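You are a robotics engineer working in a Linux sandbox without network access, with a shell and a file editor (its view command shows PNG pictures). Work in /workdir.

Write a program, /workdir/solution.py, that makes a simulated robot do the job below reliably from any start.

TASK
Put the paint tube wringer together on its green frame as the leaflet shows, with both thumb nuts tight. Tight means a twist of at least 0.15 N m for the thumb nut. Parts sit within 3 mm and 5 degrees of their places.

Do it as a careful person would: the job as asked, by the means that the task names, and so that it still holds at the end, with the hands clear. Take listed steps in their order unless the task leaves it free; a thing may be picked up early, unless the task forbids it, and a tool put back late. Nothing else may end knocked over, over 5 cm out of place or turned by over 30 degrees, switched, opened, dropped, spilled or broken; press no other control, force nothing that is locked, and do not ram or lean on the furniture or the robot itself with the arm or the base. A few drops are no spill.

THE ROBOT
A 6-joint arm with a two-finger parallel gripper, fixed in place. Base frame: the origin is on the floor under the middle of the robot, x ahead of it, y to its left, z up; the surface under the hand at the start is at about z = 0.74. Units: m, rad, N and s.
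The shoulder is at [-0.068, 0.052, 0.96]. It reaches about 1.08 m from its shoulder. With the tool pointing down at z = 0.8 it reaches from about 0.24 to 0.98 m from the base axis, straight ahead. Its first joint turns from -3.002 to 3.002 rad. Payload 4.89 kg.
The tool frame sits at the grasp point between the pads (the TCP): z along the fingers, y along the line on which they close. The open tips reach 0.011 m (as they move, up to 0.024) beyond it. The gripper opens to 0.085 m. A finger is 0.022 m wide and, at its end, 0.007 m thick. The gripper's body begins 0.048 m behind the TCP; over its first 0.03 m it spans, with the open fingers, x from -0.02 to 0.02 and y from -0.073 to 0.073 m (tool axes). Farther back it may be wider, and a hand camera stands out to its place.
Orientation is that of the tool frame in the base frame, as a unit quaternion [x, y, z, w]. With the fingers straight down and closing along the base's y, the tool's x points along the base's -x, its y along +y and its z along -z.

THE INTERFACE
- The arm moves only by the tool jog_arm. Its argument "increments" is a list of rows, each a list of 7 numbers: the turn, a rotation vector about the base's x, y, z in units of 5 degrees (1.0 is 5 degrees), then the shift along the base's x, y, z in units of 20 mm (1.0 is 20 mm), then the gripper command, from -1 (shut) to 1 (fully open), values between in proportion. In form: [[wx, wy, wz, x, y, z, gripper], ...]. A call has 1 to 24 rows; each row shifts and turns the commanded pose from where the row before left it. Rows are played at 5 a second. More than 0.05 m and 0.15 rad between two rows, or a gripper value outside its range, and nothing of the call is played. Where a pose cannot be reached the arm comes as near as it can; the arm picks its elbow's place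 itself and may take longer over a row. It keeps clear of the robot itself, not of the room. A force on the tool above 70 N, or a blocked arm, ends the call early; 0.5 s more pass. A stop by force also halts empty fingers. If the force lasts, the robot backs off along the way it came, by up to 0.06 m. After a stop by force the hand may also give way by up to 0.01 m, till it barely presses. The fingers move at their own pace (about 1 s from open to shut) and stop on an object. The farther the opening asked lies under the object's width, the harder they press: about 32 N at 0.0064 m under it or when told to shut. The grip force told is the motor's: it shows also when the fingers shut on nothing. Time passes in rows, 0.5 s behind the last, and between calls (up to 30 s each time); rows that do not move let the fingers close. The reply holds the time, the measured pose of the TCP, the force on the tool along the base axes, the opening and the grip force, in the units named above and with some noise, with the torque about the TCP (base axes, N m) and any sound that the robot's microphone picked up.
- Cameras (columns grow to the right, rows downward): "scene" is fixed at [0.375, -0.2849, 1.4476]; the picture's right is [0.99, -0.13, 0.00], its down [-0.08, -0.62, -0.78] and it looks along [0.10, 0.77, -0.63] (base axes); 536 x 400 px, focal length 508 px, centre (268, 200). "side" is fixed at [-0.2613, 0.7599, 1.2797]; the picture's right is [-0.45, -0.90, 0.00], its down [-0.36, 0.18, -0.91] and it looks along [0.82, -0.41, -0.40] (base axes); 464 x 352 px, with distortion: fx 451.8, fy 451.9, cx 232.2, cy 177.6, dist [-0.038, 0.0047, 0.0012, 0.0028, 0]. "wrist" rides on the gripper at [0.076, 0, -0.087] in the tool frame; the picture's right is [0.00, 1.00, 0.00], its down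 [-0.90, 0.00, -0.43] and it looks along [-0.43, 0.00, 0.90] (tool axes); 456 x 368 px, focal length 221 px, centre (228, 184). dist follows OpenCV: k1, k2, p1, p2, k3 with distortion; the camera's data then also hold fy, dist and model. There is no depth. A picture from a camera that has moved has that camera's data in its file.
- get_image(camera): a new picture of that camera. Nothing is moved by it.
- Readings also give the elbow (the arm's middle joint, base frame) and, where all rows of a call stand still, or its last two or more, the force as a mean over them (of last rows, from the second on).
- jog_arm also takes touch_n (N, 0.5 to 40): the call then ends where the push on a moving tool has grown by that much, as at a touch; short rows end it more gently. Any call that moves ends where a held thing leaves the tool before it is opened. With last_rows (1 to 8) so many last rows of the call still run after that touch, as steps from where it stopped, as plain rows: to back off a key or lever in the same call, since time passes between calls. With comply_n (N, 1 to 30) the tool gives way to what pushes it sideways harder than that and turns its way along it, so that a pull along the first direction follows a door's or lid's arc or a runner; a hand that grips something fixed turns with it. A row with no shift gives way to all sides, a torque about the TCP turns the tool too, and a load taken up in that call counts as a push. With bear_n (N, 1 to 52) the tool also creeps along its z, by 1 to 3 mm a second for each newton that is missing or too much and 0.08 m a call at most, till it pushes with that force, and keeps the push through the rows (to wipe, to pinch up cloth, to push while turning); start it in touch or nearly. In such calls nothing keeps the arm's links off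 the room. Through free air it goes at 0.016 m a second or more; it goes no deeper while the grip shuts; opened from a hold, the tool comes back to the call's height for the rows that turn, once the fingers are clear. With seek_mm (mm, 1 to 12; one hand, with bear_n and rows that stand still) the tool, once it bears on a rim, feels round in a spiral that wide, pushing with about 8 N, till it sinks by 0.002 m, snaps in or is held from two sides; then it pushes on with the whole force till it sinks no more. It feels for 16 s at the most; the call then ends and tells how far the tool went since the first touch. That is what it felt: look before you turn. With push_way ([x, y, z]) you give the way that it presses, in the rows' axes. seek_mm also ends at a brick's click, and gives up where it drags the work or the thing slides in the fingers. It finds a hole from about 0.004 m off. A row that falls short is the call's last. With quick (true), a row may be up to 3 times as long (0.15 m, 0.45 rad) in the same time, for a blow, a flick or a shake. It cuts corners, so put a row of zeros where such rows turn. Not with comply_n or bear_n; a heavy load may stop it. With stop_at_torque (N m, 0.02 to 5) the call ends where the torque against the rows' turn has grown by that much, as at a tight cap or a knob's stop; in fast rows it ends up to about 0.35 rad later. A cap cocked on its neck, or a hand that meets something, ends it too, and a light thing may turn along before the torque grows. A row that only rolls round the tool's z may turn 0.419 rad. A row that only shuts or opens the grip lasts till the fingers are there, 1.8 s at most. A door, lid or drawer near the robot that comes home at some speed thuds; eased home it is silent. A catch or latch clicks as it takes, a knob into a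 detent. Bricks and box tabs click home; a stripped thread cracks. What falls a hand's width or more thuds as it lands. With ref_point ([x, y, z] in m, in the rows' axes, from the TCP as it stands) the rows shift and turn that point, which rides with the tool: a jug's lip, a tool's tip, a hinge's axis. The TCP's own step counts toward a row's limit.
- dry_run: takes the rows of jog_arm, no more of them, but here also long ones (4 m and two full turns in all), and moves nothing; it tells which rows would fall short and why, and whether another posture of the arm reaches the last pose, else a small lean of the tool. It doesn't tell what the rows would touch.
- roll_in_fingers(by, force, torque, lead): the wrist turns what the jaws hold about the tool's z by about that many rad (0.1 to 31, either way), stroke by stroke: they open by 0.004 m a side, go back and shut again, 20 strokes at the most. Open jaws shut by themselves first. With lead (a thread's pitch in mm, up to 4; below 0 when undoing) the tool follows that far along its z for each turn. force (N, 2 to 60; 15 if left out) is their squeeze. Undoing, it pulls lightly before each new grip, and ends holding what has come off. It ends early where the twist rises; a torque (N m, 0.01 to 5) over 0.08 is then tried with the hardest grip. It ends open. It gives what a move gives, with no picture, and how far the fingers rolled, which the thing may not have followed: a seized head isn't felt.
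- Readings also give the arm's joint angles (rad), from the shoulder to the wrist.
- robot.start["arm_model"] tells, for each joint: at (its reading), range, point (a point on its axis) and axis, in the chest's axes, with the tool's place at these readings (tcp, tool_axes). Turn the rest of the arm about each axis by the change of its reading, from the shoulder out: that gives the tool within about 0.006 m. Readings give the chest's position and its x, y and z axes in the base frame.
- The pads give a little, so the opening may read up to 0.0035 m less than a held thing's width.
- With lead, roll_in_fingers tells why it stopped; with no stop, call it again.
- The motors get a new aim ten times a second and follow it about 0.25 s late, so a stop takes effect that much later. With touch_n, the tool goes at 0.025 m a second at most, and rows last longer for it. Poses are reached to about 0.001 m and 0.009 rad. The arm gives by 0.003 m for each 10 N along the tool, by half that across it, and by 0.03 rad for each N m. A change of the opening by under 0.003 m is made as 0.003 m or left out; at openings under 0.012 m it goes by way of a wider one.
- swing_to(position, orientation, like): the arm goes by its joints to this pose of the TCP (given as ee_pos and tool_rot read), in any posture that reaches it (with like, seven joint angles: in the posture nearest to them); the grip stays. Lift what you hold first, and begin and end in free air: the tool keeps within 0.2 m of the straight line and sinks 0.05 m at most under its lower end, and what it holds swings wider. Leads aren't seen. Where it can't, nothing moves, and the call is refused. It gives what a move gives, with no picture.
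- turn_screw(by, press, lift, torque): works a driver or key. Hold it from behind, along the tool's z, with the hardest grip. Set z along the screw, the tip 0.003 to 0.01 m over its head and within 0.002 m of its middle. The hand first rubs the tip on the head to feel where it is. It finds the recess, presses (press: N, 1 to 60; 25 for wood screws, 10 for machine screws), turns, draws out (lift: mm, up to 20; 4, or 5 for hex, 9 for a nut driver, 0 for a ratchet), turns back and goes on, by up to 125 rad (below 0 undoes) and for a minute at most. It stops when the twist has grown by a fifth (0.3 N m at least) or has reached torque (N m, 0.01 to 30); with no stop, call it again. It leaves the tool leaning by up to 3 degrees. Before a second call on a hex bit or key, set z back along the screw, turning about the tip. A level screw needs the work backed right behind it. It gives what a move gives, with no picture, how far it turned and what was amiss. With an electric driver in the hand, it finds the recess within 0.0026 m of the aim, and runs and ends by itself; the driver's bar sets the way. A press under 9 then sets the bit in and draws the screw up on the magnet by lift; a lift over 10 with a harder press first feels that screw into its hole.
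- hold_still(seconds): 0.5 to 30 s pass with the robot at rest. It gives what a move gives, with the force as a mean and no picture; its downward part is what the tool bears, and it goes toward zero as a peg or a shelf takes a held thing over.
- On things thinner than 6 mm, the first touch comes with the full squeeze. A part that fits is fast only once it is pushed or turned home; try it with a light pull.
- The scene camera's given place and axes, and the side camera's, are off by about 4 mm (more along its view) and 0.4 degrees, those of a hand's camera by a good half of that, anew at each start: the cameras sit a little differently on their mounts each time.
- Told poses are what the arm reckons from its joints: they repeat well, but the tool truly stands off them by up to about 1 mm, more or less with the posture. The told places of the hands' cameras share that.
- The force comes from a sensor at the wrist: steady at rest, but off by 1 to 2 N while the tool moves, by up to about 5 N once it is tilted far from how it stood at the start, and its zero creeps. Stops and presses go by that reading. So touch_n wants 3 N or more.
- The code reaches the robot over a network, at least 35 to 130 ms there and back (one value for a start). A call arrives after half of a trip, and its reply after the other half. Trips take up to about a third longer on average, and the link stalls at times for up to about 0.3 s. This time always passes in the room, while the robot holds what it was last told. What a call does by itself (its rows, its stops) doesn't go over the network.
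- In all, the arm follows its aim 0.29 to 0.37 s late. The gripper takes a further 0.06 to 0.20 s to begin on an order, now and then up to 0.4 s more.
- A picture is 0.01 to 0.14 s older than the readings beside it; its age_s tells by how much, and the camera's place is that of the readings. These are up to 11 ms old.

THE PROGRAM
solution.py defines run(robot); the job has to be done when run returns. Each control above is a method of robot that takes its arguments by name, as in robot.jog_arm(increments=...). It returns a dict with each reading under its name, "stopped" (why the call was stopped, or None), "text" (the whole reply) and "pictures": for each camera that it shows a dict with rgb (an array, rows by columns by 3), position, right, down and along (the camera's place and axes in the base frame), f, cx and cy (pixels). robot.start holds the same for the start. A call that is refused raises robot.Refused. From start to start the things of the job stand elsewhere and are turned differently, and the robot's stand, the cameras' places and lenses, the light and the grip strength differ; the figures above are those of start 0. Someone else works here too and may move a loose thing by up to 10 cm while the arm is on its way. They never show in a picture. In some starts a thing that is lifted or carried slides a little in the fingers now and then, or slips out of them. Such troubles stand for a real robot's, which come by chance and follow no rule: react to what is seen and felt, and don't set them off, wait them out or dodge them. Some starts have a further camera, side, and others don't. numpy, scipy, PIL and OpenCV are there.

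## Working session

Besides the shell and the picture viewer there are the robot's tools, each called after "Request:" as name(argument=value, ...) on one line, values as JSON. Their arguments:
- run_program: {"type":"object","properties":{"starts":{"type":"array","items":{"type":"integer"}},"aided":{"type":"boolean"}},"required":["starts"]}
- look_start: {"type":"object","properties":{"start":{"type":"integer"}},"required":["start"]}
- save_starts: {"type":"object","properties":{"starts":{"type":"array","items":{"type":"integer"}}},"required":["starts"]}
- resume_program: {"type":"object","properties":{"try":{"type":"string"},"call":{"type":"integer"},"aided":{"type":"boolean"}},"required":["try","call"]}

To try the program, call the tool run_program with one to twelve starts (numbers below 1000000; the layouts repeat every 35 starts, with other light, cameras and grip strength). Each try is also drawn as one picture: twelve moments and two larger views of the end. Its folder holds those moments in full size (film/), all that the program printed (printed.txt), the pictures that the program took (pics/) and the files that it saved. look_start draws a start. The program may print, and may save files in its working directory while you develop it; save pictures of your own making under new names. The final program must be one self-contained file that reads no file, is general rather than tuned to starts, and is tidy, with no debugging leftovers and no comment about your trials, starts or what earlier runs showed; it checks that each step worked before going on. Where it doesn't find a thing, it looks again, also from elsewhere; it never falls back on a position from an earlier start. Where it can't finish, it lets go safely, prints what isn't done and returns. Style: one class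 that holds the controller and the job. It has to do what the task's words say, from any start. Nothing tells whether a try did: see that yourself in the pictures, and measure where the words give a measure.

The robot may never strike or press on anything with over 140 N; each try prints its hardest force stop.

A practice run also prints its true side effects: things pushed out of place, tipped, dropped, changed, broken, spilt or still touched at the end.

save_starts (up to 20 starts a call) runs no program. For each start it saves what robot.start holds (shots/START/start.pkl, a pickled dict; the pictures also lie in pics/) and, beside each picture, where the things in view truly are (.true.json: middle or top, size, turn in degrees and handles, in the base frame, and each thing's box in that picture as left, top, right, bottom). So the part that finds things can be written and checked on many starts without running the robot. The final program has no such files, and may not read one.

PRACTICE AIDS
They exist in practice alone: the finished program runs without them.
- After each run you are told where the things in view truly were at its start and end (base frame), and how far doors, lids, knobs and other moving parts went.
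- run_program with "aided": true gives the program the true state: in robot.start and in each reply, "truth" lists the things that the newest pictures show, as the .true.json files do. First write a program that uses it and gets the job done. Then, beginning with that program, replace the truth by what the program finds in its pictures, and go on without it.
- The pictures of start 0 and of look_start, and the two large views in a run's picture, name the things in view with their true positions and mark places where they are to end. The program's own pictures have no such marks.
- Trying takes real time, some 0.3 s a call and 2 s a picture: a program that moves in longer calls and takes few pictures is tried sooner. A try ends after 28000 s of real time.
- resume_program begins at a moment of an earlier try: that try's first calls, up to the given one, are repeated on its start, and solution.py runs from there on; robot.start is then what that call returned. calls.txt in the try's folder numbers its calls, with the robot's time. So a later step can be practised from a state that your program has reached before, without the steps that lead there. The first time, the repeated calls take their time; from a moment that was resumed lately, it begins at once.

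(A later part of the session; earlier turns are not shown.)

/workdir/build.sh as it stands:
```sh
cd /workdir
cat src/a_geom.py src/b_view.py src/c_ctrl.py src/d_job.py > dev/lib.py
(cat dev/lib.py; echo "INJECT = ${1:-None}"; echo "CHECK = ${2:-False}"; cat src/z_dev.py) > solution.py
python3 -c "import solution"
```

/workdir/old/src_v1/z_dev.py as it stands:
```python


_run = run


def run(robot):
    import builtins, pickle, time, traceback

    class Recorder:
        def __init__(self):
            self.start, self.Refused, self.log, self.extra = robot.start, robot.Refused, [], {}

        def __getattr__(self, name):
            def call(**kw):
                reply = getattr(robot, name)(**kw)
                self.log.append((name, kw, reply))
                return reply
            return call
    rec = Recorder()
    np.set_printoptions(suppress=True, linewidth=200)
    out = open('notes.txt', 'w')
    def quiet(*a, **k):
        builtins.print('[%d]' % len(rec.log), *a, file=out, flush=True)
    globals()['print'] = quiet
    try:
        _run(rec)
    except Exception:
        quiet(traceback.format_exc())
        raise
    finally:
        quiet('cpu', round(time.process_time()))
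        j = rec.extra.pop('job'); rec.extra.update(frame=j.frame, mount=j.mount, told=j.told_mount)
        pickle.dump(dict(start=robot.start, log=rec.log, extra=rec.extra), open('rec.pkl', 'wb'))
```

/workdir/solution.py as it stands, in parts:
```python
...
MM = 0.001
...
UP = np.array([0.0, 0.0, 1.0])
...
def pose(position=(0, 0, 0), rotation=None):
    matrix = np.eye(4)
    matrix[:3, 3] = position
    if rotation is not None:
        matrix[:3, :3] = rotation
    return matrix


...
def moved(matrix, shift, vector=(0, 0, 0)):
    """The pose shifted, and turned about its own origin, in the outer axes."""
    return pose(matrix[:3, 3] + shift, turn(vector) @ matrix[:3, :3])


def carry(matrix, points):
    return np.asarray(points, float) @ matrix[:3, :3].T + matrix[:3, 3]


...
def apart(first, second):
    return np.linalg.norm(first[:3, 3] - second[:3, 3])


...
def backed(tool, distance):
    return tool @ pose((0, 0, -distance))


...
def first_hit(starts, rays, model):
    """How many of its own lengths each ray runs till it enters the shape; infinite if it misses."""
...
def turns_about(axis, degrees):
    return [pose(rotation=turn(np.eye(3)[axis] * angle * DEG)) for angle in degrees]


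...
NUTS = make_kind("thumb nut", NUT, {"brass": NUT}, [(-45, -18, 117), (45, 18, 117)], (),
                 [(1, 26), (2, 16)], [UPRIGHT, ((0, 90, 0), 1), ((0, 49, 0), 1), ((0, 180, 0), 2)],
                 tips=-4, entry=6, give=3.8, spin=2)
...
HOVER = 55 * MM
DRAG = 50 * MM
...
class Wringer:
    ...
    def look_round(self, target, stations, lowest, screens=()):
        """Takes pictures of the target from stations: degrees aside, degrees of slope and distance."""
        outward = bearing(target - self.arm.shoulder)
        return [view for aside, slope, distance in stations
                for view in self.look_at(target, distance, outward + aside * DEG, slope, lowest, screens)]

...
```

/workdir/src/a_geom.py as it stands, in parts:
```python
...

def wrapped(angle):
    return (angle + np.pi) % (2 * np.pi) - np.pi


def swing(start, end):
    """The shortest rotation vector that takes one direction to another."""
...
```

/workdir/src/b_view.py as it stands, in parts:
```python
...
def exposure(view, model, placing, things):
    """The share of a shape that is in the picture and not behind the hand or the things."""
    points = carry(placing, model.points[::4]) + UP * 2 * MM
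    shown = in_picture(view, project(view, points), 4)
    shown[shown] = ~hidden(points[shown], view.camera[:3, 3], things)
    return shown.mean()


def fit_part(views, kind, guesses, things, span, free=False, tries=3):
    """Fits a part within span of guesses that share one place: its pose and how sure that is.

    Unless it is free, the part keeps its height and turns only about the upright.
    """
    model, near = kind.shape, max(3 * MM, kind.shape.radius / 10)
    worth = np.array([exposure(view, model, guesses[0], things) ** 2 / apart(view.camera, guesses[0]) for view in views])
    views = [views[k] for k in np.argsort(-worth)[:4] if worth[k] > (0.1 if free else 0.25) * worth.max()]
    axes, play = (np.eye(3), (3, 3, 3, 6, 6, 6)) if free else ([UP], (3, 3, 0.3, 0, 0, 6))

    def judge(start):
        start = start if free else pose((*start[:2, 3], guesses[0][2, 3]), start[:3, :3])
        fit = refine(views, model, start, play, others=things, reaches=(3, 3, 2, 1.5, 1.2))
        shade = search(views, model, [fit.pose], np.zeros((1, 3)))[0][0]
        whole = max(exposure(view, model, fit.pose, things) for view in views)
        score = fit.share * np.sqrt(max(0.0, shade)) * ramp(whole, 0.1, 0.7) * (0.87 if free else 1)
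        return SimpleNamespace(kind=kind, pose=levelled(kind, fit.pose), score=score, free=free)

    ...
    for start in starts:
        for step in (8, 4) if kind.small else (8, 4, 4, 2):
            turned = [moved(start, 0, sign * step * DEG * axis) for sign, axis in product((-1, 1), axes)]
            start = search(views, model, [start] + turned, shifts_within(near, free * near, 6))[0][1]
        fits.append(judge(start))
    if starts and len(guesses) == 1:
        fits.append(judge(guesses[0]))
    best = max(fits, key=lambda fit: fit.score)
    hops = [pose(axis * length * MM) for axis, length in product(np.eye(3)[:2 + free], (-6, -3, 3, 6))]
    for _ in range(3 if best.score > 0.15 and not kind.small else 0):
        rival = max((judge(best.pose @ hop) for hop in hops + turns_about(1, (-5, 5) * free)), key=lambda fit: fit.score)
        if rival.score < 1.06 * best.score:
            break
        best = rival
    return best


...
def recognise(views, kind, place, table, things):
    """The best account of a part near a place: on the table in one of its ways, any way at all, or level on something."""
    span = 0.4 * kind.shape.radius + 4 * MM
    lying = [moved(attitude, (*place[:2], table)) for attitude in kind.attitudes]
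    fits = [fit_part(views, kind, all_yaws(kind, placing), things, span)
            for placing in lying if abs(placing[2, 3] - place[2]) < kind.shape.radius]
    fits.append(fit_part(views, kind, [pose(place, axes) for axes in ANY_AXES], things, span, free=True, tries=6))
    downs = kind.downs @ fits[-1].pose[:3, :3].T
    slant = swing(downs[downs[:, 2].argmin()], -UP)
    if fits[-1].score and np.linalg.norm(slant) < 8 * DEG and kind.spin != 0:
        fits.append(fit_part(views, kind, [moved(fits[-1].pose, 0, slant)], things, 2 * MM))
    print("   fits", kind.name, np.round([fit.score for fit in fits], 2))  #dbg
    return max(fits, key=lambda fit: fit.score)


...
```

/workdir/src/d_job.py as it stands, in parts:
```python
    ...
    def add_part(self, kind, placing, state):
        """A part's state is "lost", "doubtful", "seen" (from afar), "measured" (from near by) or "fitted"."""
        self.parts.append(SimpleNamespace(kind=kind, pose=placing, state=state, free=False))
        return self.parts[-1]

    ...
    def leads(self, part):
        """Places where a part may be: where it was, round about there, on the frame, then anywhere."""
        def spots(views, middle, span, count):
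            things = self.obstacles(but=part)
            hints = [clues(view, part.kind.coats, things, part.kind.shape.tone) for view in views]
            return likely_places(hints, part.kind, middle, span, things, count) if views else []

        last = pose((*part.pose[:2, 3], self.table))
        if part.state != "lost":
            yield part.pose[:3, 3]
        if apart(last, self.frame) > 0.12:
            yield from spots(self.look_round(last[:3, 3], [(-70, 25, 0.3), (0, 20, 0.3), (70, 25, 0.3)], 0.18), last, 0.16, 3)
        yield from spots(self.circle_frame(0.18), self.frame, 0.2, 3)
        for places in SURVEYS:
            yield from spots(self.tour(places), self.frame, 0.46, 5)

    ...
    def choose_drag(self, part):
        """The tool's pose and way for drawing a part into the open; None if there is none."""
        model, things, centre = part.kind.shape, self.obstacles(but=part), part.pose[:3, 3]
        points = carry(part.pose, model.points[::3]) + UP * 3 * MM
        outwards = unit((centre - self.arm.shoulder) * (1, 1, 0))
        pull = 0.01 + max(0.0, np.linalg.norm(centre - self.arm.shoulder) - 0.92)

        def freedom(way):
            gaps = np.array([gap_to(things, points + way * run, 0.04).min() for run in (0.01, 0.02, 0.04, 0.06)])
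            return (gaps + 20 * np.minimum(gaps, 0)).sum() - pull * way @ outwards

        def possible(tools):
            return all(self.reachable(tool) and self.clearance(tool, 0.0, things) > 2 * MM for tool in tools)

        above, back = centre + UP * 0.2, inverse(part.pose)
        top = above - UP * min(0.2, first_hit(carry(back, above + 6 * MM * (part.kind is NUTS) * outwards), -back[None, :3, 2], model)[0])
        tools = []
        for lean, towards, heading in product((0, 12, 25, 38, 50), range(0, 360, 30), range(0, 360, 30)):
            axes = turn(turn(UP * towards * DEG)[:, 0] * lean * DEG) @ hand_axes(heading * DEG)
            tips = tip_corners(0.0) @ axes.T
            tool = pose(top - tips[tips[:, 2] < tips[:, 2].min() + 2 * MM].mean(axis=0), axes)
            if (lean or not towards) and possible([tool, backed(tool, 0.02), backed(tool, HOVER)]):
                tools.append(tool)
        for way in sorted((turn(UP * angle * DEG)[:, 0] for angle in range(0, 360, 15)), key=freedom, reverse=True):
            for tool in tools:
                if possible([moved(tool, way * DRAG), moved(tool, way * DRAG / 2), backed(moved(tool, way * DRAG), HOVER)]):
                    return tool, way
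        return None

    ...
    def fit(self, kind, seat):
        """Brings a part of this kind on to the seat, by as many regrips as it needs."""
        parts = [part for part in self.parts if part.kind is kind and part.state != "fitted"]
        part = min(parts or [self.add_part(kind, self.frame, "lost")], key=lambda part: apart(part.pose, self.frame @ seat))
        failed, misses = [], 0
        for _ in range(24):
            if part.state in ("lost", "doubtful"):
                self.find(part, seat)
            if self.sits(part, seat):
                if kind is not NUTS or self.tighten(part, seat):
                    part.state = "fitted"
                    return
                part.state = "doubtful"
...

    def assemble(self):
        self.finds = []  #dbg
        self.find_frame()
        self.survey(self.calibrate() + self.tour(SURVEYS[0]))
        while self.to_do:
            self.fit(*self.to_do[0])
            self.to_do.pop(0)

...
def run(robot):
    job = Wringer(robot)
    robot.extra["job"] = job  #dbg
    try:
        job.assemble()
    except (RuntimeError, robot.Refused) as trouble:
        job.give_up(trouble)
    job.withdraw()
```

```bash
cd /workdir && python3 - <<'E'
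def sub(p,old,new):
    s=open(p).read(); assert s.count(old)==1,(p,old); open(p,'w').write(s.replace(old,new))
b='src/b_view.py'; d='src/d_job.py'
sub(b,'''    worth = np.array([exposure(view, model, guesses[0], things) ** 2 / apart(view.camera, guesses[0]) for view in views])
''','''    worth = np.array([exposure(view, model, guesses[0], things) ** 2 / apart(view.camera, guesses[0])
                      for view in views])
''')
sub(b,'''    hops = [pose(axis * length * MM) for axis, length in product(np.eye(3)[:2 + free], (-6, -3, 3, 6))]
''','''    hops = [pose(axis * length * MM) for axis, length in product(np.eye(3)[:2 + free], (-6, -3, 3, 6))]
    hops += turns_about(1, (-5, 5) if free else ())
''')
sub(b,'''        rival = max((judge(best.pose @ hop) for hop in hops + turns_about(1, (-5, 5) * free)), key=lambda fit: fit.score)
''','''        rival = max((judge(best.pose @ hop) for hop in hops), key=lambda fit: fit.score)
''')
sub(b,'''"""The best account of a part near a place: on the table in one of its ways, any way at all, or level on something."""''',
 '''"""The best fit of a part near a place: on the table in one of its ways, at any slant, or level on something."""''')
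sub(d,'''            yield from spots(self.look_round(last[:3, 3], [(-70, 25, 0.3), (0, 20, 0.3), (70, 25, 0.3)], 0.18), last, 0.16, 3)
''','''            stations = (-70, 25, 0.3), (0, 20, 0.3), (70, 25, 0.3)
            yield from spots(self.look_round(last[:3, 3], stations, 0.18), last, 0.16, 3)
''')
sub(d,'''        top = above - UP * min(0.2, first_hit(carry(back, above + 6 * MM * (part.kind is NUTS) * outwards), -back[None, :3, 2], model)[0])
        tools = []
''','''        beside_bore = 6 * MM * (part.kind is NUTS) * outwards
        depth = first_hit(carry(back, above + beside_bore), -back[None, :3, 2], model)[0]
        top, tools = above - UP * min(0.2, depth), []
''')
sub(d,'''                if possible([moved(tool, way * DRAG), moved(tool, way * DRAG / 2), backed(moved(tool, way * DRAG), HOVER)]):
''','''                end = moved(tool, way * DRAG)
                if possible([end, moved(tool, way * DRAG / 2), backed(end, HOVER)]):
''')
sub(d,'''        part = min(parts or [self.add_part(kind, self.frame, "lost")], key=lambda part: apart(part.pose, self.frame @ seat))
''','''        parts = parts or [self.add_part(kind, self.frame, "lost")]
        part = min(parts, key=lambda part: apart(part.pose, self.frame @ seat))
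''')
sub(d,'except (RuntimeError, robot.Refused) as trouble:','except (RuntimeError, ValueError, robot.Refused) as trouble:')
sub(d,'''    def assemble(self):
''','''    def assemble(self):
        """Finds the frame and the parts, then fits them in the leaflet's order."""
''')
E
cat > final.py <<'E'
"""Builds the final solution.py from src/ without the debug lines, and lints it."""
import ast,re,collections
parts=[''.join(l for l in open(f'/workdir/src/{n}.py') if '#dbg' not in l).strip('\n') for n in ('a_geom','b_view','c_ctrl','d_job')]
s=parts[0]+'\n\n\n'+parts[1]+'\n\n\n# The job\n\n'+parts[2]+'\n\n'+parts[3]+'\n'
open('/workdir/solution.py','w').write(s)
tree=ast.parse(s)
words=collections.Counter(re.findall(r'\w+',s))
for n in ast.walk(tree):
    if isinstance(n,ast.FunctionDef):
        if words[n.name]<2: print('unused def',n.name)
        st={m.id for m in ast.walk(n) if isinstance(m,ast.Name) and isinstance(m.ctx,ast.Store)}|{a.arg for a in n.args.args}
        ld={m.id for m in ast.walk(n) if isinstance(m,ast.Name) and isinstance(m.ctx,ast.Load)}
        if st-ld-{'_'}: print('unused in',n.name,st-ld-{'_'})
    if isinstance(n,ast.Name) and isinstance(n.ctx,ast.Store) and words[n.id]<2: print('unused',n.id)
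    if isinstance(n,ast.keyword) and n.arg and words[n.arg]<2: print('kw once',n.arg)
for i,l in enumerate(s.split('\n'),1):
    if len(l)>120 or l!=l.rstrip(): print('line',i,len(l))
print(len(s.split('\n')),'lines; prints:',s.count('print('))
E
python3 final.py; python3 -c "import solution"; grep -n -B2 -A6 "def add_finds" solution.py | head -30; grep -n -B4 "def upright_finds" solution.py
```

```text
unused def wrapped
unused in search {'score'}
unused def __init__
kw once indexing
kw once keepdims
kw once touch_n
kw once push_way
kw once increments
kw once seek_mm
kw once default
1480 lines; prints: 3
1019-        self.bare = chart(views, self.frame, "table", 0.0, [])
1020-
1021:    def add_finds(self, views, *kinds):
1022-        """Adds the parts of these kinds; the likeliest finds come first and rule out others."""
1023-        finds = [find for kind in kinds for find in self.upright_finds(views, kind)]
1024-        for find in sorted(finds, key=lambda find: -find.score):
1025-            kind = find.kind
1026-            if (find.score > 0.2 and sum(part.kind is kind for part in self.parts) < len(kind.seats)
1027-                    and all(apart(find.pose, part.pose) > 0.014 for part in self.parts)):
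1026-            if (find.score > 0.2 and sum(part.kind is kind for part in self.parts) < len(kind.seats)
1027-                    and all(apart(find.pose, part.pose) > 0.014 for part in self.parts)):
1028-                self.add_part(kind, find.pose, "seen" if find.score > 0.45 and kind.spin != 0 else "doubtful")
1029-
1030:    def upright_finds(self, views, kind):
```

```bash
cd /workdir && python3 - <<'E'
p='src/a_geom.py'; s=open(p).read()
old='''def wrapped(angle):
    return (angle + np.pi) % (2 * np.pi) - np.pi


'''
assert old in s
open(p,'w').write(s.replace(old,''))
E
python3 final.py | grep -v "kw once"; sh build.sh None False
```

```text
unused in search {'score'}
unused def __init__
1476 lines; prints: 3
```

Request:
run_program(starts=[109,111,113,114,118,119,120,121,123], aided=true)

```text
start 109: the program ran to its end; ended at 940 s after 280 calls; force stops 0; side effects: none; picture: runs/025_start109/film.png
truly, at the start (base frame, m): drive roller middle [0.816, 0.184, 0.757], turned -140.0 degrees; upper roller middle [0.699, 0.551, 0.753], turned 2.0 degrees; brass spacer middle [0.662, 0.622, 0.746], turned 44.0 degrees; pressure block middle [0.479, 0.436, 0.747], turned -21.0 degrees; brass spacer middle [0.518, 0.618, 0.746], turned -31.0 degrees; pressure block middle [0.547, 0.383, 0.747], turned -34.0 degrees; bridge plate middle [0.613, 0.221, 0.745], turned -76.0 degrees; thumb nut middle [0.347, 0.494, 0.748], turned 177.0 degrees; thumb nut middle [0.493, 0.512, 0.748], turned 178.0 degrees
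truly, at the end (base frame, m): drive roller middle [0.655, 0.433, 0.782], turned -45.0 degrees; upper roller middle [0.644, 0.445, 0.81], turned 135.0 degrees; brass spacer middle [0.611, 0.478, 0.796], turned 135.0 degrees; pressure block middle [0.675, 0.414, 0.825], turned -45.0 degrees; brass spacer middle [0.675, 0.414, 0.796], turned -45.0 degrees; pressure block middle [0.611, 0.478, 0.825], turned -45.0 degrees; bridge plate middle [0.644, 0.446, 0.838], turned 135.0 degrees; thumb nut middle [0.688, 0.427, 0.851], turned 120.0 degrees; thumb nut middle [0.599, 0.465, 0.851], turned 151.0 degrees; roller rest middle [0.783, 0.264, 0.753], turned -41.0 degrees; leaflet middle [0.878, 0.639, 0.873], turned -44.0 degrees

start 111: the program ran to its end; ended at 868 s after 250 calls; force stops 0; side effects: none; picture: runs/025_start111/film.png
truly, at the start (base frame, m): drive roller middle [0.655, 0.351, 0.757], turned 12.0 degrees; upper roller middle [0.756, 0.618, 0.753], turned -82.0 degrees; brass spacer middle [0.42, 0.753, 0.746], turned 131.0 degrees; pressure block middle [0.396, 0.8, 0.747], turned 166.0 degrees; brass spacer middle [0.36, 0.576, 0.746], turned 7.0 degrees; pressure block middle [0.499, 0.541, 0.747], turned -166.0 degrees; bridge plate middle [0.509, 0.398, 0.745], turned 124.0 degrees; thumb nut middle [0.485, 0.674, 0.748], turned 30.0 degrees; thumb nut middle [0.55, 0.739, 0.748], turned 102.0 degrees
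truly, at the end (base frame, m): drive roller middle [0.62, 0.61, 0.782], turned -45.0 degrees; upper roller middle [0.608, 0.621, 0.81], turned 135.0 degrees; brass spacer middle [0.576, 0.655, 0.796], turned 135.0 degrees; pressure block middle [0.64, 0.59, 0.825], turned 135.0 degrees; brass spacer middle [0.64, 0.591, 0.796], turned -45.0 degrees; pressure block middle [0.576, 0.654, 0.825], turned -45.0 degrees; bridge plate middle [0.608, 0.622, 0.838], turned -45.0 degrees; thumb nut middle [0.564, 0.641, 0.851], turned 7.0 degrees; thumb nut middle [0.653, 0.603, 0.851], turned 49.0 degrees; roller rest middle [0.742, 0.474, 0.753], turned -45.0 degrees; leaflet middle [0.861, 0.789, 0.873], turned -41.0 degrees

start 113: the program ran to its end; ended at 1167 s after 368 calls; force stops 0; side effects: none; picture: runs/025_start113/film.png
truly, at the start (base frame, m): drive roller middle [0.867, 0.214, 0.757], turned 45.0 degrees; upper roller middle [0.615, 0.355, 0.753], turned -57.0 degrees; brass spacer middle [0.525, 0.521, 0.746], turned 110.0 degrees; pressure block middle [0.483, 0.576, 0.747], turned 129.0 degrees; brass spacer middle [0.586, 0.643, 0.746], turned -50.0 degrees; pressure block middle [0.622, 0.585, 0.747], turned 68.0 degrees; bridge plate middle [0.459, 0.385, 0.745], turned -162.0 degrees; thumb nut middle [0.758, 0.411, 0.748], turned -16.0 degrees; thumb nut middle [0.658, 0.548, 0.748], turned -167.0 degrees; roller rest middle [0.778, 0.297, 0.753], turned -45.0 degrees
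truly, at the end (base frame, m): drive roller middle [0.656, 0.433, 0.782], turned -45.0 degrees; upper roller middle [0.643, 0.445, 0.81], turned -45.0 degrees; brass spacer middle [0.612, 0.478, 0.796], turned 135.0 degrees; pressure block middle [0.675, 0.414, 0.825], turned 135.0 degrees; brass spacer middle [0.675, 0.413, 0.796], turned -45.0 degrees; pressure block middle [0.612, 0.477, 0.825], turned 135.0 degrees; bridge plate middle [0.644, 0.445, 0.838], turned 135.0 degrees; thumb nut middle [0.688, 0.426, 0.851], turned -31.0 degrees; thumb nut middle [0.599, 0.465, 0.851], turned 175.0 degrees; roller rest middle [0.778, 0.297, 0.753], turned -45.0 degrees; leaflet middle [0.875, 0.642, 0.873], turned -44.0 degrees

start 114: the program ran to its end; ended at 830 s after 246 calls; force stops 0; side effects: none; picture: runs/025_start114/film.png
truly, at the start (base frame, m): drive roller middle [0.857, 0.259, 0.757], turned -118.0 degrees; upper roller middle [0.885, 0.509, 0.753], turned 101.0 degrees; brass spacer middle [0.416, 0.744, 0.746], turned 137.0 degrees; pressure block middle [0.585, 0.68, 0.747], turned 53.0 degrees; brass spacer middle [0.602, 0.371, 0.746], turned 142.0 degrees; pressure block middle [0.64, 0.708, 0.747], turned -146.0 degrees; bridge plate middle [0.551, 0.437, 0.745], turned 31.0 degrees; thumb nut middle [0.455, 0.583, 0.748], turned 60.0 degrees; thumb nut middle [0.475, 0.647, 0.748], turned 92.0 degrees
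truly, at the end (base frame, m): drive roller middle [0.692, 0.538, 0.782], turned -45.0 degrees; upper roller middle [0.678, 0.553, 0.81], turned -45.0 degrees; brass spacer middle [0.711, 0.52, 0.796], turned 135.0 degrees; pressure block middle [0.647, 0.584, 0.825], turned 135.0 degrees; brass spacer middle [0.647, 0.584, 0.796], turned 135.0 degrees; pressure block middle [0.711, 0.52, 0.825], turned 135.0 degrees; bridge plate middle [0.679, 0.551, 0.838], turned -45.0 degrees; thumb nut middle [0.723, 0.532, 0.851], turned 3.0 degrees; thumb nut middle [0.634, 0.571, 0.851], turned 57.0 degrees; roller rest middle [0.813, 0.403, 0.753], turned -45.0 degrees; leaflet middle [0.832, 0.8, 0.873], turned -43.0 degrees

start 118: the program ran to its end; ended at 907 s after 268 calls; force stops 0; side effects: none; picture: runs/025_start118/film.png
truly, at the start (base frame, m): drive roller middle [0.934, 0.264, 0.757], turned -102.0 degrees; upper roller middle [0.844, 0.562, 0.753], turned -118.0 degrees; brass spacer middle [0.55, 0.339, 0.746], turned 128.0 degrees; pressure block middle [0.437, 0.629, 0.747], turned -106.0 degrees; brass spacer middle [0.521, 0.713, 0.746], turned -127.0 degrees; pressure block middle [0.623, 0.338, 0.747], turned 18.0 degrees; bridge plate middle [0.611, 0.435, 0.745], turned 26.0 degrees; thumb nut middle [0.791, 0.642, 0.748], turned 146.0 degrees; thumb nut middle [0.469, 0.504, 0.748], turned 177.0 degrees
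truly, at the end (base frame, m): drive roller middle [0.726, 0.504, 0.782], turned -45.0 degrees; upper roller middle [0.714, 0.516, 0.81], turned -45.0 degrees; brass spacer middle [0.746, 0.485, 0.796], turned 135.0 degrees; pressure block middle [0.746, 0.484, 0.825], turned -45.0 degrees; brass spacer middle [0.683, 0.548, 0.796], turned 135.0 degrees; pressure block middle [0.683, 0.548, 0.825], turned 135.0 degrees; bridge plate middle [0.714, 0.516, 0.838], turned -45.0 degrees; thumb nut middle [0.67, 0.535, 0.851], turned 109.0 degrees; thumb nut middle [0.759, 0.497, 0.851], turned 126.0 degrees; roller rest middle [0.849, 0.368, 0.753], turned -45.0 degrees; leaflet middle [0.881, 0.778, 0.873], turned -43.0 degrees

start 119: the program ran to its end; ended at 995 s after 274 calls; force stops 0; side effects: none; picture: runs/025_start119/film.png
truly, at the start (base frame, m): drive roller middle [0.533, -0.66, 0.757], turned 85.0 degrees; upper roller middle [0.673, -0.336, 0.753], turned -79.0 degrees; brass spacer middle [0.571, -0.241, 0.746], turned -176.0 degrees; pressure block middle [0.575, -0.315, 0.747], turned -9.0 degrees; brass spacer middle [0.447, -0.457, 0.746], turned -138.0 degrees; pressure block middle [0.797, -0.288, 0.747], turned -30.0 degrees; bridge plate middle [0.874, -0.303, 0.745], turned -91.0 degrees; thumb nut middle [0.757, -0.437, 0.748], turned 123.0 degrees; thumb nut middle [0.543, -0.415, 0.748], turned -141.0 degrees; teal colour block middle [0.565, -0.07, 0.748], turned -84.0 degrees; red colour block middle [0.65, -0.07, 0.748], turned -84.0 degrees; knurled knob middle [0.555, 0.04, 0.748], turned -90.0 degrees; pink colour block middle [0.735, -0.07, 0.748], turned -97.0 degrees; yellow colour block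 middle [0.82, -0.07, 0.748], turned -87.0 degrees
truly, at the end (base frame, m): drive roller middle [0.669, -0.509, 0.782], turned -90.0 degrees; upper roller middle [0.67, -0.489, 0.81], turned -90.0 degrees; brass spacer middle [0.67, -0.535, 0.796], turned -90.0 degrees; pressure block middle [0.67, -0.445, 0.825], turned 90.0 degrees; brass spacer middle [0.67, -0.445, 0.796], turned -90.0 degrees; pressure block middle [0.67, -0.535, 0.825], turned -90.0 degrees; bridge plate middle [0.67, -0.49, 0.838], turned -90.0 degrees; thumb nut middle [0.652, -0.445, 0.851], turned 76.0 degrees; thumb nut middle [0.688, -0.535, 0.851], turned -164.0 degrees; leaflet middle [0.915, -0.608, 0.873], turned -87.0 degrees; roller rest middle [0.66, -0.69, 0.753], turned -90.0 degrees

start 120: the program ran to its end; ended at 2555 s after 1202 calls; force stops 0; side effects: wr idle on the floor; picture: runs/025_start120/film.png
truly, at the start (base frame, m): drive roller middle [0.338, -0.534, 0.757], turned 108.0 degrees; upper roller middle [0.566, -0.527, 0.754], turned 10.0 degrees; brass spacer middle [0.701, -0.411, 0.746], turned -161.0 degrees; pressure block middle [0.396, -0.267, 0.747], turned -80.0 degrees; brass spacer middle [0.428, -0.511, 0.746], turned -172.0 degrees; pressure block middle [0.707, -0.273, 0.747], turned 109.0 degrees; bridge plate middle [0.535, -0.3, 0.745], turned -117.0 degrees; thumb nut middle [0.571, -0.134, 0.748], turned -157.0 degrees; thumb nut middle [0.768, -0.224, 0.748], turned 127.0 degrees; knurled knob middle [0.505, 0.09, 0.748], turned -90.0 degrees; wheel disc middle [0.66, 0.17, 0.773], turned -90.0 degrees; teal colour block middle [0.515, -0.02, 0.748], turned -84.0 degrees; red colour block middle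 [0.6, -0.02, 0.748], turned -84.0 degrees; three-armed pointer middle [0.511, 0.255, 0.747], turned 90.0 degrees; pink colour block middle [0.685, -0.02, 0.748], turned -97.0 degrees; yellow colour block middle [0.77, -0.02, 0.748], turned -87.0 degrees
truly, at the end (base frame, m): drive roller middle [0.62, -0.456, 0.786], turned -90.0 degrees; upper roller middle [0.071, -0.659, 0.014], turned -180.0 degrees; brass spacer middle [0.601, -0.275, 0.752], turned 136.0 degrees; pressure block middle [0.396, -0.267, 0.747], turned -80.0 degrees; brass spacer middle [0.609, -0.459, 0.761], turned 57.0 degrees; pressure block middle [0.707, -0.273, 0.747], turned 109.0 degrees; bridge plate middle [0.535, -0.3, 0.745], turned -117.0 degrees; thumb nut middle [0.571, -0.134, 0.748], turned -157.0 degrees; thumb nut middle [0.768, -0.224, 0.748], turned 127.0 degrees; roller rest middle [0.61, -0.64, 0.753], turned -90.0 degrees; leaflet middle [0.887, -0.537, 0.873], turned -77.0 degrees

start 121: the program ran to its end; ended at 1100 s after 330 calls; force stops 0; side effects: none; picture: runs/025_start121/film.png
truly, at the start (base frame, m): drive roller middle [0.752, -0.241, 0.757], turned 56.0 degrees; upper roller middle [0.518, -0.176, 0.753], turned 83.0 degrees; brass spacer middle [0.637, 0.011, 0.746], turned -88.0 degrees; pressure block middle [0.701, -0.065, 0.747], turned 170.0 degrees; brass spacer middle [0.628, -0.051, 0.746], turned 146.0 degrees; pressure block middle [0.585, -0.173, 0.747], turned 111.0 degrees; bridge plate middle [0.723, 0.041, 0.745], turned 77.0 degrees; thumb nut middle [0.564, -0.053, 0.748], turned -85.0 degrees; thumb nut middle [0.631, 0.114, 0.748], turned -78.0 degrees; red colour block middle [0.65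, 0.23, 0.748], turned -84.0 degrees; teal colour block middle [0.565, 0.23, 0.748], turned -84.0 degrees; pink colour block middle [0.735, 0.23, 0.748], turned -97.0 degrees; yellow colour block middle [0.82, 0.23, 0.748], turned -87.0 degrees; knurled knob middle [0.555, 0.34, 0.748], turned -90.0 degrees
truly, at the end (base frame, m): drive roller middle [0.67, -0.209, 0.782], turned -90.0 degrees; upper roller middle [0.67, -0.191, 0.81], turned 90.0 degrees; brass spacer middle [0.67, -0.235, 0.796], turned -90.0 degrees; pressure block middle [0.67, -0.145, 0.825], turned -90.0 degrees; brass spacer middle [0.67, -0.145, 0.796], turned -90.0 degrees; pressure block middle [0.67, -0.235, 0.825], turned 90.0 degrees; bridge plate middle [0.67, -0.19, 0.838], turned -90.0 degrees; thumb nut middle [0.652, -0.145, 0.851], turned -101.0 degrees; thumb nut middle [0.688, -0.235, 0.851], turned -141.0 degrees; roller rest middle [0.66, -0.39, 0.753], turned -90.0 degrees; leaflet middle [0.932, -0.169, 0.873], turned -92.0 degrees

start 123: the program ran to its end; ended at 834 s after 237 calls; force stops 0; side effects: none; picture: runs/025_start123/film.png
truly, at the start (base frame, m): drive roller middle [0.771, 0.395, 0.764], turned -21.0 degrees; upper roller middle [0.805, 0.582, 0.753], turned 157.0 degrees; brass spacer middle [0.569, 0.447, 0.746], turned 128.0 degrees; pressure block middle [0.324, 0.588, 0.747], turned -69.0 degrees; brass spacer middle [0.561, 0.528, 0.746], turned 110.0 degrees; pressure block middle [0.339, 0.649, 0.747], turned -44.0 degrees; bridge plate middle [0.455, 0.397, 0.745], turned -67.0 degrees; thumb nut middle [0.679, 0.506, 0.748], turned 88.0 degrees; thumb nut middle [0.693, 0.696, 0.748], turned -126.0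 degrees
truly, at the end (base frame, m): drive roller middle [0.621, 0.61, 0.782], turned -45.0 degrees; upper roller middle [0.607, 0.623, 0.81], turned 135.0 degrees; brass spacer middle [0.64, 0.591, 0.796], turned 135.0 degrees; pressure block middle [0.64, 0.591, 0.825], turned -45.0 degrees; brass spacer middle [0.576, 0.655, 0.796], turned 135.0 degrees; pressure block middle [0.576, 0.655, 0.825], turned -45.0 degrees; bridge plate middle [0.608, 0.622, 0.838], turned 135.0 degrees; thumb nut middle [0.652, 0.603, 0.851], turned 22.0 degrees; thumb nut middle [0.563, 0.642, 0.851], turned 5.0 degrees; leaflet middle [0.773, 0.842, 0.873], turned -47.0 degrees; roller rest middle [0.767, 0.434, 0.753], turned -21.0 degrees
```

```bash
cd /workdir/dev; python3 summ.py 025 | cut -c1-260; grep -v "   place\|   fits\|   on seat\|\] hold\|line up\|\] found" ../runs/025_start120/notes.txt | sed 's/  */ /g' | cut -c1-190 | head -120
```

```text
== 025_start109 grips 10 parks 0 inspects 4 lost 1 drags 0 | dri0.7 bra-0.6 bra0.1 upp0.2 pre-0.4 pre-0.9 bri0.4 thu-0.4 thu-0.3 ['[280] cpu 136']
== 025_start111 grips 9 parks 0 inspects 2 lost 0 drags 0 | dri0.5 bra-0.6 bra0.0 upp-1.3 pre0.2 pre-0.4 bri0.7 thu-0.2 thu-0.3 ['[250] cpu 123']
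== 025_start113 grips 12 parks 1 inspects 8 lost 2 drags 0 | dri-0.1 bra0.1 bra-0.5 upp-0.1 pre0.9 pre-0.8 bri0.5 thu-0.1 thu-0.5 ['[368] cpu 241']
== 025_start114 grips 9 parks 0 inspects 2 lost 0 drags 0 | dri0.4 bra-0.6 bra-0.1 upp0.2 pre-0.5 pre-1.0 bri0.5 thu-0.1 thu-0.1 ['[246] cpu 116']
== 025_start118 grips 10 parks 1 inspects 3 lost 0 drags 0 | dri-0.1 bra-0.2 bra-0.2 upp-0.2 pre-0.5 pre-0.8 bri0.6 thu-1.4 thu-0.0 ['[268] cpu 144']
== 025_start119 grips 10 parks 0 inspects 5 lost 0 drags 0 | dri-0.6 bra-0.2 bra-0.2 upp0.1 pre-0.7 pre-0.6 bri0.6 thu-0.2 thu-0.4 ['[274] cpu 178']
== 025_start120 grips 27 parks 18 inspects 29 lost 6 drags 0 | dri0.7 bra-0.1 bra1.2 upp27.2 upp25.7 upp28.5 upp28.2 upp28.0 upp28.1 upp28.2 upp27.9 upp28.5 upp28.3 upp28.1 upp28.4 upp28.4 upp28.2 upp29.8 upp28.7 upp28.5 upp28.7 upp28.3 upp29.4 upp28.1 upp27.9
== 025_start121 grips 13 parks 1 inspects 7 lost 2 drags 0 | dri0.5 bra-1.2 bra-0.3 upp0.7 pre-0.6 pre-0.5 bri0.6 thu-0.8 thu0.0 ['[330] cpu 205']
== 025_start123 grips 9 parks 0 inspects 2 lost 0 drags 0 | dri0.2 bra-0.1 bra-0.6 upp-0.3 pre0.1 pre-0.7 bri0.5 thu-0.1 thu-0.1 ['[237] cpu 119']
[3] frame match 0.8 0.67
[15] label [0. 0.99]
[15] frame [ 619.6 -440.5 740.4] -90.12 share 0.73 mount [ 77.24 -2.49 -85.95] [-0.01 0.09 -0.18]
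[35] inspect drive roller [ 110. -277. 15.] 0.44
[35] measured drive roller [ 110. -276.6 15.5] x[-0.95 -0.3 0.07] z[0.06 0.02 1. ] measured | err [-0.4 0.7 0.1] yaw 0 tilt 10 vs 3,3 0.44 0.0 0.0
[35] grip drive roller 2 tilt 1 regrips 0 gap 13.3 width 0.027
[37] sight drive roller 0.55 [0. 0.7 0.1] 0
[39] down [ 0. -0.2 -0.1] [0.9, 0.7, 0.0]
[40] closed 0.0265 41.3 [0.7, 0.2, 0.3]
[54] insert drive roller 0 short 0.7 [-0.4 0.6] [1.0, 0.0, 0.3] [-0.07, 0.09, 0.04]
[57] height drive roller [0.58 0.61 0.55] [1.4 2.4 6.3]
[57] grip brass spacer 14 tilt 5 regrips 0 gap 7.2 width 0.019
[60] sight brass spacer 0.65 [-0.8 0.1 -0. ] 0
[62] down [ 0.1 -0.1 -0.3] [0.0, 0.1, -1.2]
[63] closed 0.0189 40.5 [0.1, 0.4, -0.8]
[77] insert brass spacer 0 short -0.1 [0.1 0.1] [1.6, 1.0, 1.3] [-0.15, 0.22, 0.01]
[80] height brass spacer [0.9 0.89 0.57] [0.4 1.4 5.7]
[80] grip brass spacer 5 tilt 0 regrips 0 gap 13.3 width 0.019
[82] sight brass spacer 0.69 [0. 0.1 0. ] 1
[84] down [-0.1 -0.4 0.6] [-0.4, -0.3, -0.4]
[85] closed 0.0189 40.9 [-0.3, -0.1, -0.2]
[94] insert brass spacer 0 short 1.2 [-0.6 0.3] [0.1, -0.6, 0.5] [0.06, -0.01, 0.0]
[97] height brass spacer [0.8 0.78 0.61] [1.3 2.1 6.5]
[105] inspect upper roller [ 87. -53. 13.] 0.5
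[105] measured upper roller [ 87. -53.7 13.2] x[-0.16 0.99 0. ] z[0. 0. 1.] measured | err [ 0.7 -0.4 -0.3] yaw 0 tilt 11 vs 0,0 0.5 0.0 0.0
[105] grip upper roller 19 tilt 10 regrips 0 gap 11.3 width 0.027
[107] sight upper roller 0.38 [0.2 0.4 0. ] 1
[109] down [-1.1 0.1 0.8] [0.6, 0.6, 0.1]
[110] closed 0.0269 41.1 [0.4, 0.4, 0.2]
[120] insert upper roller 0 short 27.2 [-0.6 -0.1] [1.3, 0.9, -0.1] [-0.07, 0.14, 0.0]
[127] insert upper roller 1 short 25.7 [-0.4 -0.3] [0.7, 0.0, -1.2] [0.0, 0.09, 0.0]
[130] parking 0 -15 1
[132] set down -0.1
[142] inspect upper roller [ 24. -180. 13.] 0.44
[142] measured upper roller [ 23.5 -186.3 13.3] x[-1. 0.01 0. ] z[0. 0. 1.] measured | err [-0.8 -0.7 -0.3] yaw 0 tilt 25 vs 0,0 0.44 0.0 0.0
[142] grip upper roller 4 tilt 0 regrips 0 gap 13.4 width 0.027
[144] sight upper roller 0.48 [0.2 0.6 0. ] 0
[146] down [-0.2 0.2 0.3] [0.6, 0.0, 0.6]
[147] closed 0.0269 40.7 [0.7, -0.2, 0.3]
[150] lost upper roller [ 22.7 -185.8 13.2] x[-0. 1. 0.] z[0. 0. 1.] lost | err [-0.3 0.1 -0.3] yaw 0 tilt 25 vs 0,0
[165] inspect upper roller [ 28. -211. 11.] 0.46
[165] measured upper roller [ 27.9 -210.6 13.3] x[-1. 0.05 0. ] z[0. 0. 1.] measured | err [-0. -1. -0.3] yaw 0 tilt 148 vs 0,0 0.46 0.0 0.0
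[165] grip upper roller 4 tilt 0 regrips 0 gap 13.4 width 0.027
[167] sight upper roller 0.48 [0.3 0.7 0. ] 0
[169] down [0.1 0.2 0.2] [-0.6, 0.2, 0.3]
[170] closed 0.0265 40.9 [-0.3, 0.5, 0.5]
[182] insert upper roller 0 short 28.5 [-0. -0.6] [-0.1, 0.8, 0.4] [-0.09, -0.06, 0.0]
[190] insert upper roller 1 short 28.2 [-0.6 -0.1] [0.7, 0.4, 0.3] [-0.04, 0.06, -0.02]
[198] insert upper roller -1 short 28.0 [-0.1 0.4] [0.6, 0.7, 0.8] [-0.06, 0.03, 0.0]
[200] parking 0 0 1
[202] set down 1.0
[212] inspect upper roller [ 24. -180. 14.] 0.47
[212] measured upper roller [ 24.2 -180.3 13.1] x[-1. 0. 0.] z[0. 0. 1.] measured | err [-0.8 -0.3 0.5] yaw 0 tilt 146 vs 0,0 0.47 0.0 0.0
[212] grip upper roller 8 tilt 0 regrips 0 gap 13.4 width 0.027
[214] sight upper roller 0.49 [0. 0.8 0.1] 0
[216] down [0.3 0.7 0.2] [-0.3, -0.3, 0.0]
[217] closed 0.0265 40.8 [-0.3, 0.0, 0.0]
[233] insert upper roller 0 short 28.1 [ 0.6 -0.3] [0.3, 0.0, 1.2] [0.03, 0.03, -0.02]
[240] insert upper roller 1 short 28.2 [-0.8 0. ] [0.0, 0.3, 0.4] [0.01, -0.03, 0.0]
[252] insert upper roller -1 short 27.9 [-0.3 -0.8] [0.4, 0.0, -0.2] [0.0, 0.0, -0.01]
[254] parking 0 4 1
[256] set down 2.1
[266] inspect upper roller [ 24. -180. 15.] 0.47
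[266] measured upper roller [ 24.8 -180.5 13.1] x[-1. 0. 0.] z[0. 0. 1.] measured | err [-1. -0.9 0.5] yaw 0 tilt 146 vs 0,0 0.47 0.0 0.0
[266] grip upper roller 8 tilt 0 regrips 0 gap 13.4 width 0.027
[268] sight upper roller 0.49 [0.3 0. 0. ] 0
[270] down [ 0.6 -0.5 0.1] [0.5, -0.8, -0.7]
[271] closed 0.0265 40.6 [0.6, -0.6, -0.3]
[282] insert upper roller 0 short 28.5 [ 0.3 -0. ] [0.4, 0.9, 0.2] [-0.09, -0.01, 0.0]
[287] insert upper roller 1 short 28.3 [-0.2 0.3] [0.2, 0.6, 0.4] [-0.04, -0.03, 0.0]
[304] insert upper roller -1 short 28.1 [-0.7 0.3] [0.2, 0.7, 0.9] [-0.11, -0.04, 0.0]
[306] parking 0 3 1
[308] set down 2.2
[318] inspect upper roller [ 25. -180. 15.] 0.44
[318] measured upper roller [ 26.1 -180.5 13.2] x[-1. 0.01 0. ] z[0. 0. 1.] measured | err [ 0. -0.3 0.6] yaw 0 tilt 146 vs 0,0 0.44 0.0 0.0
[318] grip upper roller 8 tilt 0 regrips 0 gap 13.4 width 0.027
[320] sight upper roller 0.47 [-0. 0.1 0. ] 0
[322] down [-0.1 0.6 0.5] [0.4, -0.7, -0.5]
[323] closed 0.0265 40.3 [0.4, -0.7, -0.4]
[339] insert upper roller 0 short 28.4 [-0.1 0.4] [0.1, 0.8, -0.3] [-0.1, -0.03, 0.0]
[344] insert upper roller 1 short 28.4 [-0. -0.2] [0.9, 0.0, -0.5] [-0.02, 0.07, -0.01]
[354] insert upper roller -1 short 28.2 [-0.5 0.1] [-0.5, 0.0, 0.7] [0.02, -0.12, -0.01]
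[356] parking 0 3 1
[358] set down 2.2
[368] inspect upper roller [ 24. -180. 15.] 0.45
[368] measured upper roller [ 24.6 -180.8 13.2] x[-1. 0. 0.] z[0. 0. 1.] measured | err [-0.3 -0.8 0.6] yaw 0 tilt 146 vs 0,0 0.45 0.0 0.0
[368] grip upper roller 8 tilt 0 regrips 0 gap 13.4 width 0.027
[370] sight upper roller 0.5 [-0.1 0.3 0. ] 0
[372] down [1. 0.5 0.4] [0.2, -0.6, -0.3]
[373] closed 0.0265 40.9 [0.2, 0.1, 0.1]
[388] insert upper roller 0 short 29.8 [-0.8 0.3] [0.0, 0.5, -0.6] [-0.08, -0.06, 0.02]
[402] insert upper roller 1 short 28.7 [ 0.1 -0.4] [0.2, 0.2, 0.8] [-0.02, -0.03, 0.01]
[417] insert upper roller -1 short 28.5 [ 0.1 -0.7] [1.0, 1.7, -0.4] [-0.25, 0.13, -0.03]
[419] parking 0 3 1
[421] lost upper roller [ 19.5 -141.7 13.2] x[-0. 1. 0.] z[0. 0. 1.] lost | err [ 4.8 -12.7 -0.3] yaw 4 tilt 68 vs 0,0
[436] inspect upper roller [ 10. -147. 11.] 0.43
[436] measured upper roller [ 6.1 -146.6 13. ] x[-1. 0.07 0. ] z[0. 0. 1.] measured | err [ 0. 0.7 -0.5] yaw 0 tilt 68 vs 0,0 0.43 0.0 0.0
[436] grip upper roller 5 tilt 0 regrips 0 gap 13.4 width 0.027
[438] sight upper roller 0.46 [ 0.2 -0.6 -0. ] 0
[440] down [-0.7 0.1 0.2] [0.7, 1.2, -0.5]
[441] closed 0.0269 40.6 [0.6, 1.2, -0.3]
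[444] lost upper roller [ 6.9 -145.8 13.2] x[-0. 1. 0.] z[0. 0. 1.] lost | err [-0.2 -0.1 0.7] yaw 4 tilt 71 vs 0,0
[459] inspect upper roller [27. 9. 71.] 0.23
[467] inspect upper roller [ 12. -156. 6.] 0.45
[467] measured upper roller [ 7.6 -157.4 13.3] x[-1. 0.07 0. ] z[0. 0. 1.] measured | err [-0.9 0.2 -0.3] yaw 0 tilt 27 vs 0,0 0.45 0.0 0.0
[467] grip upper roller 5 tilt 0 regrips 0 gap 13.4 width 0.027
[469] sight upper roller 0.48 [ 0.4 -0.9 -0. ] 0
[471] down [-0.2 0.9 -0.1] [0.8, 0.4, -0.8]
[472] closed 0.0269 40.9 [1.0, 0.4, -0.3]
[489] insert upper roller 0 short 28.7 [-0. 0.1] [0.7, 0.2, -0.4] [-0.01, 0.11, 0.02]
[497] insert upper roller 1 short 28.3 [-0.5 -0.1] [0.3, 0.7, -0.7] [-0.07, 0.01, 0.04]
[505] insert upper roller -1 short 29.4 [-0.2 0.5] [1.3, 0.5, -0.3] [-0.08, 0.12, 0.04]
[507] parking 0 -3 1
[509] set down -0.4
[519] inspect upper roller [ 25. -180. 13.] 0.44
[519] measured upper roller [ 24.8 -184.4 13.2] x[-1. -0. 0.] z[0. 0. 1.] measured | err [ 0.1 -1. -0.4] yaw 0 tilt 11 vs 0,0 0.44 0.0 0.0
[519] grip upper roller 8 tilt 0 regrips 0 gap 13.4 width 0.027
[521] sight upper roller 0.47 [-0.1 0.3 0. ] 0
[523] down [-0.3 0.1 0.2] [0.9, 0.1, -0.8]
[524] closed 0.0265 41.2 [0.8, 0.4, -1.1]
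```

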